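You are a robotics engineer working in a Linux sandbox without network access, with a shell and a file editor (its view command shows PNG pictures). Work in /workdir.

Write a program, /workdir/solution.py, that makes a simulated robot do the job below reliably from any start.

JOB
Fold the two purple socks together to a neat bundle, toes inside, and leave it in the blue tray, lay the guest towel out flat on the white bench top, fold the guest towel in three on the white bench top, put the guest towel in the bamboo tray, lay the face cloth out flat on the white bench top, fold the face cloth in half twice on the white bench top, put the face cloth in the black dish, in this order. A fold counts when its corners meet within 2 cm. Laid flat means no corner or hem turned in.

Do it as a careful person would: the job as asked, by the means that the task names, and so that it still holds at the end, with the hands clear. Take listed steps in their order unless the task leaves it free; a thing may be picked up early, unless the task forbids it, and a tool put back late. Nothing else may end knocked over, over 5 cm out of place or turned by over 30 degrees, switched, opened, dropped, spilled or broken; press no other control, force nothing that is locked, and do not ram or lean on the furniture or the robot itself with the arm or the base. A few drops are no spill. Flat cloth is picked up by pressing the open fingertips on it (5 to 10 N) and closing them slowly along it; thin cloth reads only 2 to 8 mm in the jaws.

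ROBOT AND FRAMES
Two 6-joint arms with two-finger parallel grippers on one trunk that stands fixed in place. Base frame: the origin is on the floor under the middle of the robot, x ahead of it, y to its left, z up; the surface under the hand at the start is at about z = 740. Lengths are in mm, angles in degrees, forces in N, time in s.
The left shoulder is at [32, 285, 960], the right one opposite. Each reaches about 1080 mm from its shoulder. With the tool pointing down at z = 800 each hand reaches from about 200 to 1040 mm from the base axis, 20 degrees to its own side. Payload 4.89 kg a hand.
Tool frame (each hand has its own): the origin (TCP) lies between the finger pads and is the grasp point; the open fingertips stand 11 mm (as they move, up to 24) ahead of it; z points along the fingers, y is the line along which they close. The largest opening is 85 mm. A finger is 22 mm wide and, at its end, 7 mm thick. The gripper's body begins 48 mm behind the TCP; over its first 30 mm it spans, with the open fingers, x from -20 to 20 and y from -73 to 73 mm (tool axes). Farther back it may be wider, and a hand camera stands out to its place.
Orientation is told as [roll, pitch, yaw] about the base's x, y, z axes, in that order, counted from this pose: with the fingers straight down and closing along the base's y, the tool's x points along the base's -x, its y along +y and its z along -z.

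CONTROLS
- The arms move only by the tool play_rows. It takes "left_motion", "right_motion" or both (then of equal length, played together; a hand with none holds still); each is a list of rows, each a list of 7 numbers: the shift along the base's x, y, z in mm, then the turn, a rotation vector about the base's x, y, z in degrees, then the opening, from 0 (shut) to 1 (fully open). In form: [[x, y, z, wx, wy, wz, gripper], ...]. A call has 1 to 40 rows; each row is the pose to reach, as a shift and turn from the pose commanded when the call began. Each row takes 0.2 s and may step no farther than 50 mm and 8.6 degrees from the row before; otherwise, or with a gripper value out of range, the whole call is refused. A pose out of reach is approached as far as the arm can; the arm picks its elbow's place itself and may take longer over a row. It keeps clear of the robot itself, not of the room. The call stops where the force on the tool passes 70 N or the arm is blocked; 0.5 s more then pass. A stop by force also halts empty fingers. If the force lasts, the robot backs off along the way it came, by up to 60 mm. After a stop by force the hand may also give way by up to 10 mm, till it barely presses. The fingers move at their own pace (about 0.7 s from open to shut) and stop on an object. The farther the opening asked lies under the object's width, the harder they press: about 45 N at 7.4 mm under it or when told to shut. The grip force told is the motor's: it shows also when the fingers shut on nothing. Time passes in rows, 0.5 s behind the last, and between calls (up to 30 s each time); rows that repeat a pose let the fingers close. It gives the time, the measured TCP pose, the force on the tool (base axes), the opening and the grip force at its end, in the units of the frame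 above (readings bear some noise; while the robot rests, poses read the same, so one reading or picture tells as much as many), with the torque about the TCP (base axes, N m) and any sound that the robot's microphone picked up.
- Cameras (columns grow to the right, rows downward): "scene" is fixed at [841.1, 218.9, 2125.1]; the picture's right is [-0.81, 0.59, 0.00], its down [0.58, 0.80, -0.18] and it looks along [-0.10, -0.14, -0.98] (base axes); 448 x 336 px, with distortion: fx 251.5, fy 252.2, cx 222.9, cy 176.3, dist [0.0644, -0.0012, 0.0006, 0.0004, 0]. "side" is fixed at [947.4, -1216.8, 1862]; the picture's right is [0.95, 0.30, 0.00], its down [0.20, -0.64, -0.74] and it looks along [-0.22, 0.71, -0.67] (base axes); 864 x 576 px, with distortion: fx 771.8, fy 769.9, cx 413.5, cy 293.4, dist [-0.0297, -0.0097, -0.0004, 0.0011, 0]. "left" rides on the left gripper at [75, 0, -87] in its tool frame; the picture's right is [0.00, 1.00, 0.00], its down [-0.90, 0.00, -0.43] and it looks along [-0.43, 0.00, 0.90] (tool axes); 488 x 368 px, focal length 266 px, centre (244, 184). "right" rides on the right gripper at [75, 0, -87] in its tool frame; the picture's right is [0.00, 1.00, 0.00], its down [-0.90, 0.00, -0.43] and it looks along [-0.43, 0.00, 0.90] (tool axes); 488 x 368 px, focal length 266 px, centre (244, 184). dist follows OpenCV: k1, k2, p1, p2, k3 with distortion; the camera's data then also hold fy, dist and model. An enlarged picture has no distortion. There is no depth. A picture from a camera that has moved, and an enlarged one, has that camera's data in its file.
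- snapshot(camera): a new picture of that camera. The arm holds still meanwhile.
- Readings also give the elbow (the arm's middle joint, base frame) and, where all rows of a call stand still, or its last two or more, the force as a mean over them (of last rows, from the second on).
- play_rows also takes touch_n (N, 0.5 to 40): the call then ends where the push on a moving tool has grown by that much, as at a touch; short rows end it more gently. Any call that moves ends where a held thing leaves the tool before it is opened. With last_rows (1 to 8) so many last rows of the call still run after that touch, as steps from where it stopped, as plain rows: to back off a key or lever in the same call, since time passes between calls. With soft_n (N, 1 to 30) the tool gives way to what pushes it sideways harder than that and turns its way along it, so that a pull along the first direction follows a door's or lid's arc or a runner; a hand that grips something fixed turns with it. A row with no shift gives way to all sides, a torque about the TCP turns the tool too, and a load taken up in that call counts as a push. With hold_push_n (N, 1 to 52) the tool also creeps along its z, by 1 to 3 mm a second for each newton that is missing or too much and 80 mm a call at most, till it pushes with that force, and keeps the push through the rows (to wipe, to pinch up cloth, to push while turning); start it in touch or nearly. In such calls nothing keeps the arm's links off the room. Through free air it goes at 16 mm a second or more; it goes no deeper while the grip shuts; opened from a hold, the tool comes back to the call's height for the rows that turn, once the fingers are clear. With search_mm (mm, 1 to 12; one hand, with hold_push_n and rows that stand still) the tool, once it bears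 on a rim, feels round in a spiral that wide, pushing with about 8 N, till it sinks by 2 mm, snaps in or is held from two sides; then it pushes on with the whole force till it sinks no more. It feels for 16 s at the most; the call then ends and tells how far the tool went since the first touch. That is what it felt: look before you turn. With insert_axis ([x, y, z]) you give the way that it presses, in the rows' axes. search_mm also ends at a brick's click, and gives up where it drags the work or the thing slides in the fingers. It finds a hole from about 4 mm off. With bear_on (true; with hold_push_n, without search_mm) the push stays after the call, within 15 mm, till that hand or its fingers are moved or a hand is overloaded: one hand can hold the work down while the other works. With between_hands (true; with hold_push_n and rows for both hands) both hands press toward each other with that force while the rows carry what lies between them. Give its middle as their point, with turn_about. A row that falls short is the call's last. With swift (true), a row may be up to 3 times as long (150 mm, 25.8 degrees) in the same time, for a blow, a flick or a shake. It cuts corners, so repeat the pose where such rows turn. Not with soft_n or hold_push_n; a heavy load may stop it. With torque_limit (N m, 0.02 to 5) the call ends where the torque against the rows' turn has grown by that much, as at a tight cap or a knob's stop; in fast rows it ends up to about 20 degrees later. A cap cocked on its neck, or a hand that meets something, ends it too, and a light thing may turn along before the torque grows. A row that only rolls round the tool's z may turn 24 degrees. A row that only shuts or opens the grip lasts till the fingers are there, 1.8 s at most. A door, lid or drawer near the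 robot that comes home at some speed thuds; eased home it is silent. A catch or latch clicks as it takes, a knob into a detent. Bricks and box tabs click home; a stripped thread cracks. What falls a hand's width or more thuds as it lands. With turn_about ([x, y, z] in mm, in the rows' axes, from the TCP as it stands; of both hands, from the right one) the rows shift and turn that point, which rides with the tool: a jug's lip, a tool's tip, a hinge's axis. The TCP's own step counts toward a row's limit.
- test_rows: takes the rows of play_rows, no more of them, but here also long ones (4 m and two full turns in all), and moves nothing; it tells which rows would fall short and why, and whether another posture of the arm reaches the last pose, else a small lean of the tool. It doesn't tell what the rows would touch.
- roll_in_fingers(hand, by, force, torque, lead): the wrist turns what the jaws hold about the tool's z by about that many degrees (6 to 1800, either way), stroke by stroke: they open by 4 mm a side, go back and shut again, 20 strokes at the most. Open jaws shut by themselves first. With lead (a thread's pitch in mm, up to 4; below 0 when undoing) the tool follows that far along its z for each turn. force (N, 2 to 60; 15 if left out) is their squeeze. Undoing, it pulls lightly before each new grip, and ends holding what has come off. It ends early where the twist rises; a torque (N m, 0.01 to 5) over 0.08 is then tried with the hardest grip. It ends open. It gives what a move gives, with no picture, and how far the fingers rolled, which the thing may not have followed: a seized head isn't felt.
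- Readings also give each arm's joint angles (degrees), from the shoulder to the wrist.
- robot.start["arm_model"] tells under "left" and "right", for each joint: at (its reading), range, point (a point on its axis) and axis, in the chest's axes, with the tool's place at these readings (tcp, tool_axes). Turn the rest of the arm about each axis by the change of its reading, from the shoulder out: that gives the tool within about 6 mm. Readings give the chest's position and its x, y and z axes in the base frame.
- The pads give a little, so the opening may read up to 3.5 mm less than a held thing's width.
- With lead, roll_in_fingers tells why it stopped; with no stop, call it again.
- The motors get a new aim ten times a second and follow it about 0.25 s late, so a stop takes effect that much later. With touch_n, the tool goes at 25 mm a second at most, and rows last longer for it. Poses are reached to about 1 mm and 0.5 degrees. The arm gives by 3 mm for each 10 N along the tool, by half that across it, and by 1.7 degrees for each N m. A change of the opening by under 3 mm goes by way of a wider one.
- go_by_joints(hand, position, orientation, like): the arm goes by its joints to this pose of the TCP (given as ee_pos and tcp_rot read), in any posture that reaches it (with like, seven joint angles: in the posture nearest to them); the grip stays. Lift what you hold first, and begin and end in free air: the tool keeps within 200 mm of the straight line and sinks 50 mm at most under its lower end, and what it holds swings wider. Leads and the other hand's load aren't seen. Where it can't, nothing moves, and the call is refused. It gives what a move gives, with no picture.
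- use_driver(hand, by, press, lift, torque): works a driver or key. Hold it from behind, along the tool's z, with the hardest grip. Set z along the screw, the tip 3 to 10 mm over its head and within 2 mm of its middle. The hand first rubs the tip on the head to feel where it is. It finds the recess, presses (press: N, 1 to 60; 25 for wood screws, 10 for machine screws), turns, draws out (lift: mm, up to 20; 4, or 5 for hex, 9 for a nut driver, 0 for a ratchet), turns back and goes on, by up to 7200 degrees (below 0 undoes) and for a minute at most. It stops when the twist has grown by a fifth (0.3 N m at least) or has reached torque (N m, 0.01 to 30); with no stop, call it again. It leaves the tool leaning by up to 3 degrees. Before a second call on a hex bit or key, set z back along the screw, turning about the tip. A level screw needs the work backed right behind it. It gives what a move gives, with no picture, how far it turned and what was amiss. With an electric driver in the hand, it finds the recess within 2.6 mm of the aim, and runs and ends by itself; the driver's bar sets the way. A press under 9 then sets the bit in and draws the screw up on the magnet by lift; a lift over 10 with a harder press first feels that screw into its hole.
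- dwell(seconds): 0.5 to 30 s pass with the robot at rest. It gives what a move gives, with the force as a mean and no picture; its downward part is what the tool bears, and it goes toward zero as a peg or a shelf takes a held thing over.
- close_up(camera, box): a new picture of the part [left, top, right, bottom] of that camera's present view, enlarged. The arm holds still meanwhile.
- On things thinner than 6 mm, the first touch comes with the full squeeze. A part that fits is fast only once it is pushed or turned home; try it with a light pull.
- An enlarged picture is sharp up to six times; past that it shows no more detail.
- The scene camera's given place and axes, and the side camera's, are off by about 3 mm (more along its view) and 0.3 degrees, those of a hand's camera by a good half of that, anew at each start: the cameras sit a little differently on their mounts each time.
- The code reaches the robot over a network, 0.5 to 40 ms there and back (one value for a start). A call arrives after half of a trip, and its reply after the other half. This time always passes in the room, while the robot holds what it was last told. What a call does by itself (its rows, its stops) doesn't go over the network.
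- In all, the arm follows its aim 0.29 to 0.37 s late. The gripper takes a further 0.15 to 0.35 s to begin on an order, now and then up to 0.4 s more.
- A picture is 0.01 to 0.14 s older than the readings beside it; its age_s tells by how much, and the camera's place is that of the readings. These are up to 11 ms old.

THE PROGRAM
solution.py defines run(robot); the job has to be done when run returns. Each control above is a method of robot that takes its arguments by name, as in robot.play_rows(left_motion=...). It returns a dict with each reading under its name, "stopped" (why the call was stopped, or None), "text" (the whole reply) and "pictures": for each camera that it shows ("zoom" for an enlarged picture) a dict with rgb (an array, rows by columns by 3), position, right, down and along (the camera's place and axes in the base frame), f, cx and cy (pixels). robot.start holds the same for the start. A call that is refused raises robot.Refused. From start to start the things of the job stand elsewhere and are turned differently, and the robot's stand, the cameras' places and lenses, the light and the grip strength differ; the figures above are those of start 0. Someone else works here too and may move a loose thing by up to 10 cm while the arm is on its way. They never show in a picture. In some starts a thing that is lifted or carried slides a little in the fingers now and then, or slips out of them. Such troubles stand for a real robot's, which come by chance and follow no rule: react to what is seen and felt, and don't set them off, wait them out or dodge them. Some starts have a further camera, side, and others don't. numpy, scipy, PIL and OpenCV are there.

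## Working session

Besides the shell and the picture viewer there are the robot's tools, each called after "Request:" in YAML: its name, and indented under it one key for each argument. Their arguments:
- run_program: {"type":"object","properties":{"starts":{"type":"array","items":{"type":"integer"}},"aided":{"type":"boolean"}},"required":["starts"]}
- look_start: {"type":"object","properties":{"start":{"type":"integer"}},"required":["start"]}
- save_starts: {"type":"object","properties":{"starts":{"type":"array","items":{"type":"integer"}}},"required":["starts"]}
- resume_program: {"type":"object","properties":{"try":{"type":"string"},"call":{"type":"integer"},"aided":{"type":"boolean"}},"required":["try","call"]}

Start 0 reads:
time_s: 0.0
left_ee_pos: [528.9, 186.1, 1093.4]
left_tcp_rot: [0.0, 0.0, 0.0]
left_wrist_force: [-0.4, 0.4, 0.4]
left_torque: [-0.02, -0.02, 0.0]
left_width: 85.3
left_grasp_force: 0.0
left_joint angles: [11.7, 2.4, 0.0, 94.8, 97.2, 90.0, 11.7]
left_elbow: [77.6, 410.3, 1383.9]
right_ee_pos: [609.1, -424.6, 1060.2]
right_tcp_rot: [0.0, 0.0, 0.0]
right_wrist_force: [-0.4, 0.1, -0.9]
right_torque: [-0.02, -0.03, 0.0]
right_width: 85.1
right_grasp_force: 0.1
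right_joint angles: [-14.6, 6.6, 0.0, 95.2, 101.8, 90.0, -14.6]
right_elbow: [111.2, -426.8, 1382.1]
chest position: [-0.0, 0.1, 960.0]
chest axes: [[1.0, 0.0, 0.0], [0.0, 1.0, 0.0], [0.0, 0.0, 1.0]]
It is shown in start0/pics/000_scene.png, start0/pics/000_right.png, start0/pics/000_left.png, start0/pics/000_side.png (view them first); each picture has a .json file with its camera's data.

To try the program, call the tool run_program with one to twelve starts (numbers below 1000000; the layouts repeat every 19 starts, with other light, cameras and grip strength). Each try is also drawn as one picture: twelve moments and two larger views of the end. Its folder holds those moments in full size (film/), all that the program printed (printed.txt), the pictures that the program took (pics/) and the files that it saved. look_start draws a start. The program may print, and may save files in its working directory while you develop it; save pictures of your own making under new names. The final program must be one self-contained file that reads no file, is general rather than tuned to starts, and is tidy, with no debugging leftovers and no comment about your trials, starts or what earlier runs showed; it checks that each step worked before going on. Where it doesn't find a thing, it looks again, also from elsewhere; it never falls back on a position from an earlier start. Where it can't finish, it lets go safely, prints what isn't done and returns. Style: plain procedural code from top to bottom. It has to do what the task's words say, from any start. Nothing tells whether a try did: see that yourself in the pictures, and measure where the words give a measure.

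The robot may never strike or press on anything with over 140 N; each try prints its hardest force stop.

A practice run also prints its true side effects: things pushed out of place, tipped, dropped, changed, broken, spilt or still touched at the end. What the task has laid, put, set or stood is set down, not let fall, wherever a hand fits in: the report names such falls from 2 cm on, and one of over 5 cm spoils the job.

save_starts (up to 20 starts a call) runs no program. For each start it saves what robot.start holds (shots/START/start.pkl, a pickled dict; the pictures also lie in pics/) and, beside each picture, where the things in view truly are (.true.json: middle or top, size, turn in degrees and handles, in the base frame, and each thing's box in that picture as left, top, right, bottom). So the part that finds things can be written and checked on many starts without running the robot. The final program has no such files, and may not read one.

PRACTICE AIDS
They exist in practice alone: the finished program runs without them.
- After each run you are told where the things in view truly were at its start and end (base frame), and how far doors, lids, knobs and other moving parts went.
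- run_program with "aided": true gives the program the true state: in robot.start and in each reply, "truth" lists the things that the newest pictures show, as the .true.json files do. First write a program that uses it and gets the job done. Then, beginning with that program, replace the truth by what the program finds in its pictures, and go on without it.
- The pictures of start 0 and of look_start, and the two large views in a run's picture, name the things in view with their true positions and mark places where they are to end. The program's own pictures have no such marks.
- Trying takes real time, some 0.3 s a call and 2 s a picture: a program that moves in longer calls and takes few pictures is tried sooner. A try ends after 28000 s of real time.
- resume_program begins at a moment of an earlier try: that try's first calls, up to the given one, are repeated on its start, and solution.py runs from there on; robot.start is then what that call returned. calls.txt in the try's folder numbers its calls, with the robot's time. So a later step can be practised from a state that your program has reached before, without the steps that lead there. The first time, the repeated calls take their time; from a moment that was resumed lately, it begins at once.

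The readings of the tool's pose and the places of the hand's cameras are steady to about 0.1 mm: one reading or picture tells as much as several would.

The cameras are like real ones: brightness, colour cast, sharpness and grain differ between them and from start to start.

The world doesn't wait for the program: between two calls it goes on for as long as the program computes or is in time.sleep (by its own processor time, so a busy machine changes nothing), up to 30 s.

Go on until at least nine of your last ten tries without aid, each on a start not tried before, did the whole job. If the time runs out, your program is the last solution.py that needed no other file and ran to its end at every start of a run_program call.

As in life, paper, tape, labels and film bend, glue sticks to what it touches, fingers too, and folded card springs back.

```bash
cd /workdir; ls -laR . | head -50; nproc; free -g; python3 -c "import cv2, scipy, numpy; print(cv2.__version__, scipy.__version__, numpy.__version__)"; cat start0/pics/*.json
```

```text
.:
total 16
drwxr-xr-x  4 agent agent 4096 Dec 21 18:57 .
drwxr-xr-x 22 root  root  4096 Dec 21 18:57 ..
drwxr-xr-x  2 agent agent 4096 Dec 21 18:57 pics
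drwxr-xr-x  3 agent agent 4096 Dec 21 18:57 start0

./pics:
total 8
drwxr-xr-x 2 agent agent 4096 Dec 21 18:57 .
drwxr-xr-x 4 agent agent 4096 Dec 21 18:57 ..

./start0:
total 12
drwxr-xr-x 3 agent agent 4096 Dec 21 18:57 .
drwxr-xr-x 4 agent agent 4096 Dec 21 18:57 ..
drwxr-xr-x 2 agent agent 4096 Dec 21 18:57 pics

./start0/pics:
total 1172
drwxr-xr-x 2 agent agent   4096 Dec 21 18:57 .
drwxr-xr-x 3 agent agent   4096 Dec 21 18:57 ..
-rw-r--r-- 1 agent agent    190 Jan  1  1970 000_left.json
-rw-r--r-- 1 agent agent 203663 Jan  1  1970 000_left.png
-rw-r--r-- 1 agent agent    191 Jan  1  1970 000_right.json
-rw-r--r-- 1 agent agent 204063 Jan  1  1970 000_right.png
-rw-r--r-- 1 agent agent    273 Jan  1  1970 000_scene.json
-rw-r--r-- 1 agent agent 210630 Jan  1  1970 000_scene.png
-rw-r--r-- 1 agent agent    277 Jan  1  1970 000_side.json
-rw-r--r-- 1 agent agent 551245 Jan  1  1970 000_side.png
2
               total        used        free      shared  buff/cache   available
Mem:               3           0           3           0           0           3
Swap:              0           0           0
4.12.0 1.16.1 2.3.5
{"position": [453.7, 185.9, 1180.6], "right": [-0.0002, 1.0, 0.0005], "down": [0.9028, -0.0001, 0.43], "along": [0.43, 0.0005, -0.9028], "f": 266.5, "cx": 244.0, "cy": 184.0, "age_s": 0.052}{"position": [533.8, -424.5, 1148.1], "right": [-0.0004, 1.0, 0.0007], "down": [0.9028, 0.0, 0.4299], "along": [0.4299, 0.0008, -0.9028], "f": 266.5, "cx": 244.0, "cy": 184.0, "age_s": 0.029}{"position": [841.1, 218.9, 2125.1], "right": [-0.8087, 0.5882, 0.0], "down": [0.5789, 0.7959, -0.177], "along": [-0.1041, -0.1431, -0.9842], "f": 251.5, "cx": 222.9, "cy": 176.3, "fy": 252.2, "dist": [0.0644, -0.0012, 0.0006, 0.0004, 0], "model": "radial", "age_s": 0.024}{"position":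 [947.4, -1216.8, 1862.0], "right": [0.9536, 0.3011, 0.0], "down": [0.2025, -0.6415, -0.7399], "along": [-0.2228, 0.7056, -0.6727], "f": 771.8, "cx": 413.5, "cy": 293.4, "fy": 769.9, "dist": [-0.0297, -0.0097, -0.0004, 0.0011, 0], "model": "radial", "age_s": 0.055}
```

View /workdir/start0/pics/000_scene.png

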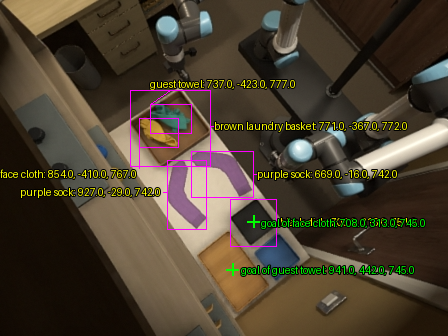

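View /workdir/start0/pics/000_side.png

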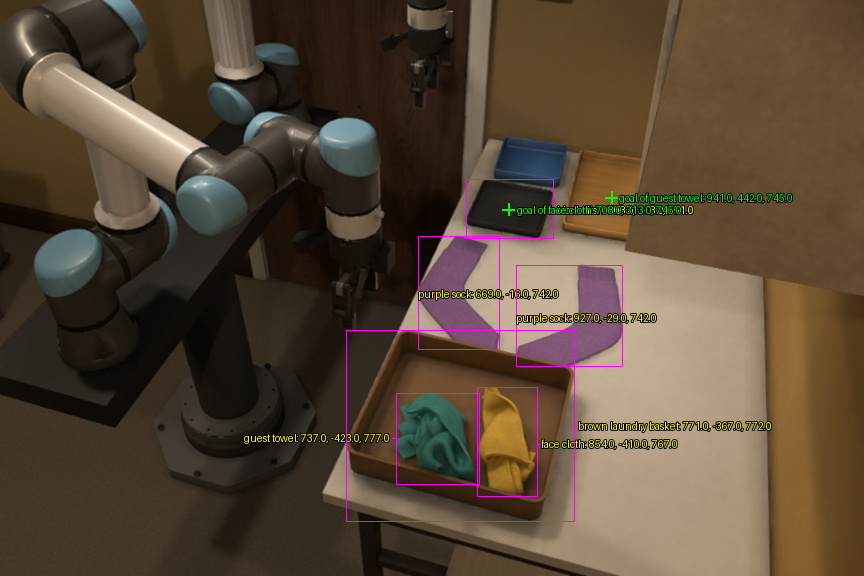

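View /workdir/start0/pics/000_left.png

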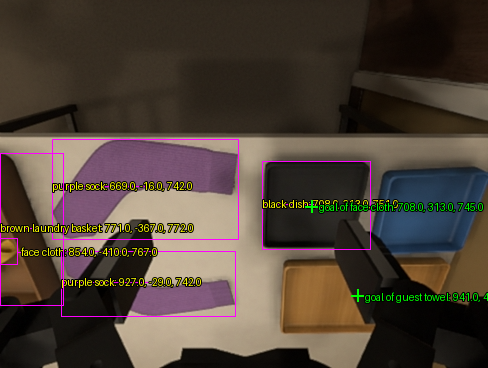

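View /workdir/start0/pics/000_right.png

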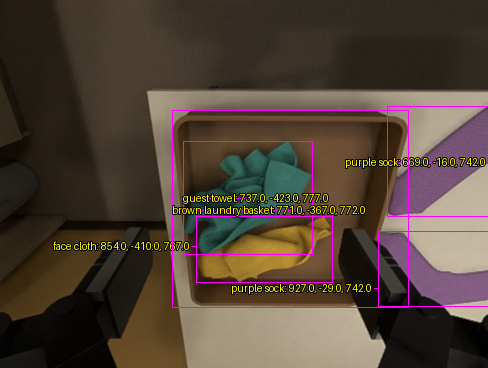

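Request:
save_starts:
  starts: [0,1,2,3,4,5,6,7,8,9,10,11,12,13,14,15,16,17,18]

```text
shots/0: start.pkl, pics/000_scene.true.json, pics/000_right.true.json, pics/000_left.true.json, pics/000_side.true.json
shots/1: start.pkl, pics/000_scene.true.json, pics/000_right.true.json, pics/000_left.true.json, pics/000_side.true.json
shots/2: start.pkl, pics/000_scene.true.json, pics/000_right.true.json, pics/000_left.true.json, pics/000_side.true.json
shots/3: start.pkl, pics/000_scene.true.json, pics/000_right.true.json, pics/000_left.true.json, pics/000_side.true.json
shots/4: start.pkl, pics/000_scene.true.json, pics/000_right.true.json, pics/000_left.true.json, pics/000_side.true.json
shots/5: start.pkl, pics/000_scene.true.json, pics/000_right.true.json, pics/000_left.true.json, pics/000_side.true.json
shots/6: start.pkl, pics/000_scene.true.json, pics/000_right.true.json, pics/000_left.true.json, pics/000_side.true.json
shots/7: start.pkl, pics/000_scene.true.json, pics/000_right.true.json, pics/000_left.true.json, pics/000_side.true.json
shots/8: start.pkl, pics/000_scene.true.json, pics/000_right.true.json, pics/000_left.true.json, pics/000_side.true.json
shots/9: start.pkl, pics/000_scene.true.json, pics/000_right.true.json, pics/000_left.true.json, pics/000_side.true.json
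shots/10: start.pkl, pics/000_scene.true.json, pics/000_right.true.json, pics/000_left.true.json, pics/000_side.true.json
shots/11: start.pkl, pics/000_scene.true.json, pics/000_right.true.json, pics/000_left.true.json, pics/000_side.true.json
shots/12: start.pkl, pics/000_scene.true.json, pics/000_right.true.json, pics/000_left.true.json, pics/000_side.true.json
shots/13: start.pkl, pics/000_scene.true.json, pics/000_right.true.json, pics/000_left.true.json, pics/000_side.true.json
shots/14: start.pkl, pics/000_scene.true.json, pics/000_right.true.json, pics/000_left.true.json, pics/000_side.true.json
shots/15: start.pkl, pics/000_scene.true.json, pics/000_right.true.json, pics/000_left.true.json, pics/000_side.true.json
shots/16: start.pkl, pics/000_scene.true.json, pics/000_right.true.json, pics/000_left.true.json, pics/000_side.true.json
shots/17: start.pkl, pics/000_scene.true.json, pics/000_right.true.json, pics/000_left.true.json, pics/000_side.true.json
shots/18: start.pkl, pics/000_scene.true.json, pics/000_right.true.json, pics/000_left.true.json, pics/000_side.true.json
```

```bash
cd /workdir; ls -R shots | head -40
```

```text
shots:
0
1
10
11
12
13
14
15
16
17
18
2
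3
4
5
6
7
8
9

shots/0:
pics
start.pkl

shots/0/pics:
000_left.json
000_left.png
000_left.true.json
000_right.json
000_right.png
000_right.true.json
000_scene.json
000_scene.png
000_scene.true.json
000_side.json
000_side.png
000_side.true.json

shots/1:
```

```bash
cd /workdir; cat shots/0/pics/000_scene.true.json; echo; cat shots/0/pics/000_left.true.json; echo; python3 -c "
import pickle
d=pickle.load(open('shots/0/start.pkl','rb'))
for k,v in d.items():
    if k=='pictures':
        for c,p in v.items(): print(c,{kk:(vv if kk!='rgb' else vv.shape) for kk,vv in p.items()})
    else: print(k,':',v)
"
```

```text
{"time_s": 0.0, "things": [{"name": "sock tray", "top": [716.0, 524.0, 745.0], "size": [160.0, 160.0], "yaw": -87.0}, {"name": "purple sock", "centre": [669.0, -16.0, 742.0], "corners": [[724.0, -181.0, 745.0], [783.0, -167.0, 746.0], [688.0, 165.0, 742.0], [607.0, 176.0, 742.0]], "top_z": 750.0, "box": [191, 151, 253, 197]}, {"name": "purple sock", "centre": [927.0, -29.0, 742.0], "corners": [[883.0, -197.0, 745.0], [977.0, 167.0, 742.0], [898.0, 150.0, 745.0], [822.0, -187.0, 743.0]], "top_z": 749.0, "box": [167, 160, 206, 229]}, {"name": "guest towel", "centre": [737.0, -423.0, 777.0], "corners": [[727.0, -502.0, 784.0], [824.0, -490.0, 747.0], [761.0, -343.0, 751.0], [649.0, -359.0, 748.0]], "top_z": 826.0, "box": [150, 104, 191, 133]}, {"name": "white bench top", "top": [938.0, 33.0, 740.0], "size": [1190.0, 710.0], "yaw": -90.0}, {"name": "bath tray", "top": [941.0, 442.0, 745.0], "size": [330.0, 200.0], "yaw": -89.0}, {"name": "face cloth", "centre": [854.0, -410.0, 767.0], "corners": [[857.0, -510.0, 769.0], [899.0, -505.0, 756.0], [806.0, -272.0, 751.0], [785.0, -286.0, 747.0]], "top_z": 807.0, "box": [139, 118, 178, 147]}, {"name": "cloth dish", "top":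 [708.0, 313.0, 745.0], "size": [170.0, 170.0], "yaw": -90.0}, {"name": "brown laundry basket", "centre": [771.0, -367.0, 772.0], "size": [300.0, 335.0, 65.0], "yaw": -90.0, "tilt": 0, "foot_top_z": [740.0, 805.0], "box": [130, 90, 210, 166]}, {"name": "black dish", "centre": [708.0, 313.0, 751.0], "size": [180.0, 180.0, 22.0], "yaw": -90.0, "tilt": 0, "foot_top_z": [740.0, 762.0], "box": [230, 199, 276, 246]}]}
{"time_s": 0.0, "things": [{"name": "sock tray", "top": [716.0, 524.0, 745.0], "size": [160.0, 160.0], "yaw": -87.0}, {"name": "purple sock", "centre": [669.0, -16.0, 742.0], "corners": [[724.0, -181.0, 745.0], [783.0, -167.0, 746.0], [688.0, 165.0, 742.0], [607.0, 176.0, 742.0]], "top_z": 750.0, "box": [52, 139, 238, 239]}, {"name": "purple sock", "centre": [927.0, -29.0, 742.0], "corners": [[883.0, -197.0, 745.0], [977.0, 167.0, 742.0], [898.0, 150.0, 745.0], [822.0, -187.0, 743.0]], "top_z": 749.0, "box": [61, 251, 235, 316]}, {"name": "guest towel", "centre": [737.0, -423.0, 777.0], "corners": [[727.0, -502.0, 784.0], [824.0, -490.0, 747.0], [761.0, -343.0, 751.0], [649.0, -359.0, 748.0]], "top_z": 826.0}, {"name": "white bench top", "top": [938.0, 33.0, 740.0], "size": [1190.0, 710.0], "yaw": -90.0}, {"name": "bath tray", "top": [941.0, 442.0, 745.0], "size": [330.0, 200.0], "yaw": -89.0}, {"name": "face cloth", "centre": [854.0, -410.0, 767.0], "corners": [[857.0, -510.0, 769.0], [899.0, -505.0, 756.0], [806.0, -272.0, 751.0], [785.0, -286.0, 747.0]], "top_z": 807.0, "box": [0, 238, 17, 264]}, {"name": "cloth dish", "top": [708.0, 313.0, 745.0], "size": [170.0, 170.0], "yaw": -90.0}, {"name": "brown laundry basket", "centre": [771.0, -367.0, 772.0], "size": [300.0, 335.0, 65.0], "yaw": -90.0, "tilt": 0, "foot_top_z": [740.0, 805.0], "box": [0, 153, 63, 305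]}, {"name": "black dish", "centre": [708.0, 313.0, 751.0], "size": [180.0, 180.0, 22.0], "yaw": -90.0, "tilt": 0, "foot_top_z": [740.0, 762.0], "box": [262, 161, 370, 249]}]}
stopped : None
text : time_s: 0.0
left_ee_pos: [528.9, 186.1, 1093.4]
left_tcp_rot: [0.0, 0.0, 0.0]
left_wrist_force: [-0.4, 0.4, 0.4]
left_torque: [-0.02, -0.02, 0.0]
left_width: 85.3
left_grasp_force: 0.0
left_joint angles: [11.7, 2.4, 0.0, 94.8, 97.2, 90.0, 11.7]
left_elbow: [77.6, 410.3, 1383.9]
right_ee_pos: [609.1, -424.6, 1060.2]
right_tcp_rot: [0.0, 0.0, 0.0]
right_wrist_force: [-0.4, 0.1, -0.9]
right_torque: [-0.02, -0.03, 0.0]
right_width: 85.1
right_grasp_force: 0.1
right_joint angles: [-14.6, 6.6, 0.0, 95.2, 101.8, 90.0, -14.6]
right_elbow: [111.2, -426.8, 1382.1]
chest position: [-0.0, 0.1, 960.0]
chest axes: [[1.0, 0.0, 0.0], [0.0, 1.0, 0.0], [0.0, 0.0, 1.0]]
time_s : 0.0
left_ee_pos : [528.9, 186.1, 1093.4]
left_tcp_rot : [0.0, 0.0, 0.0]
left_wrist_force : [-0.4, 0.4, 0.4]
left_torque : [-0.02, -0.02, 0.0]
left_width : 85.3
left_grasp_force : 0.0
left_joint angles : [11.7, 2.4, 0.0, 94.8, 97.2, 90.0, 11.7]
left_elbow : [77.6, 410.3, 1383.9]
right_ee_pos : [609.1, -424.6, 1060.2]
right_tcp_rot : [0.0, 0.0, 0.0]
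right_wrist_force : [-0.4, 0.1, -0.9]
right_torque : [-0.02, -0.03, 0.0]
right_width : 85.1
right_grasp_force : 0.1
right_joint angles : [-14.6, 6.6, 0.0, 95.2, 101.8, 90.0, -14.6]
right_elbow : [111.2, -426.8, 1382.1]
chest position : [-0.0, 0.1, 960.0]
chest axes : [[1.0, 0.0, 0.0], [0.0, 1.0, 0.0], [0.0, 0.0, 1.0]]
scene {'position': array([ 841.1,  218.9, 2125.1]), 'right': array([-0.8087,  0.5882,  0.    ]), 'down': array([ 0.5789,  0.7959, -0.177 ]), 'along': array([-0.1041, -0.1431, -0.9842]), 'f': 251.5, 'cx': 222.9, 'cy': 176.3, 'fy': 252.2, 'dist': array([ 0.0644, -0.0012,  0.0006,  0.0004,  0.    ]), 'model': 'radial', 'age_s': 0.024, 'rgb': (336, 448, 3)}
right {'position': array([ 533.8, -424.5, 1148.1]), 'right': array([-4.e-04,  1.e+00,  7.e-04]), 'down': array([0.9028, 0.    , 0.4299]), 'along': array([ 4.299e-01,  8.000e-04, -9.028e-01]), 'f': 266.5, 'cx': 244.0, 'cy': 184.0, 'age_s': 0.029, 'rgb': (368, 488, 3)}
left {'position': array([ 453.7,  185.9, 1180.6]), 'right': array([-2.e-04,  1.e+00,  5.e-04]), 'down': array([ 9.028e-01, -1.000e-04,  4.300e-01]), 'along': array([ 4.300e-01,  5.000e-04, -9.028e-01]), 'f': 266.5, 'cx': 244.0, 'cy': 184.0, 'age_s': 0.052, 'rgb': (368, 488, 3)}
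side {'position': array([  947.4, -1216.8,  1862. ]), 'right': array([0.9536, 0.3011, 0.    ]), 'down': array([ 0.2025, -0.6415, -0.7399]), 'along': array([-0.2228,  0.7056, -0.6727]), 'f': 771.8, 'cx': 413.5, 'cy': 293.4, 'fy': 769.9, 'dist': array([-0.0297, -0.0097, -0.0004,  0.0011,  0.    ]), 'model': 'radial', 'age_s': 0.055, 'rgb': (576, 864, 3)}
arm_model : {'left': {'at': [11.7, 2.37, 0.0, 94.84, 97.21, 90.0, 11.7], 'range': [[-170.0, 170.0], [-95.0, 112.0], [0.0, 0.0], [2.0, 164.0], [-66.0, 273.0], [-170.0, 170.0], [-175.0, 175.0]], 'point': [[60.0, 420.0, 0.0], [32.0, 284.9, 0.0], [32.0, 284.9, 0.0], [75.8, 409.6, 424.6], [456.6, 330.7, 375.4], [430.9, 206.3, 375.4], [528.8, 186.0, 275.4]], 'axis': [[0.0, 0.0, -1.0], [0.2028, 0.9792, 0.0], [0.0, 0.0, 0.0], [0.2028, 0.9792, 0.0], [-0.2028, -0.9792, 0.0], [0.9792, -0.2028, -0.0001], [0.0001, 0.0001, 1.0]], 'slides': [False, False, False, False, False, False, False], 'tcp': [528.8, 186.0, 133.4], 'tool_axes': [[-1.0, 0.0, 0.0001], [0.0, 1.0, -0.0001], [-0.0001, -0.0001, -1.0]]}, 'right': {'at': [-14.6, 6.59, 0.0, 95.17, 101.76, 90.0, -14.6], 'range': [[-170.0, 170.0], [-95.0, 112.0], [0.0, 0.0], [2.0, 164.0], [-66.0, 273.0], [-170.0, 170.0], [-175.0, 175.0]], 'point': [[60.0, -420.0, 0.0], [94.8, -286.5, 0.0], [94.8, -286.5, 0.0], [109.0, -425.5, 422.2], [480.4, -522.3, 342.3], [512.4, -399.4, 342.3], [609.2, -424.6, 242.3]], 'axis': [[0.0, 0.0, 1.0], [0.2521, 0.9677, 0.0], [0.0, 0.0, 0.0], [0.2521, 0.9677, 0.0], [-0.2521, -0.9677, 0.0], [-0.9677, 0.2521, -0.0001], [0.0001, 0.0, -1.0]], 'slides': [False, False, False, False, False, False, False], 'tcp': [609.2, -424.6, 100.3], 'tool_axes': [[-1.0, 0.0, -0.0001], [0.0, 1.0, 0.0], [0.0001, 0.0, -1.0]]}}
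```

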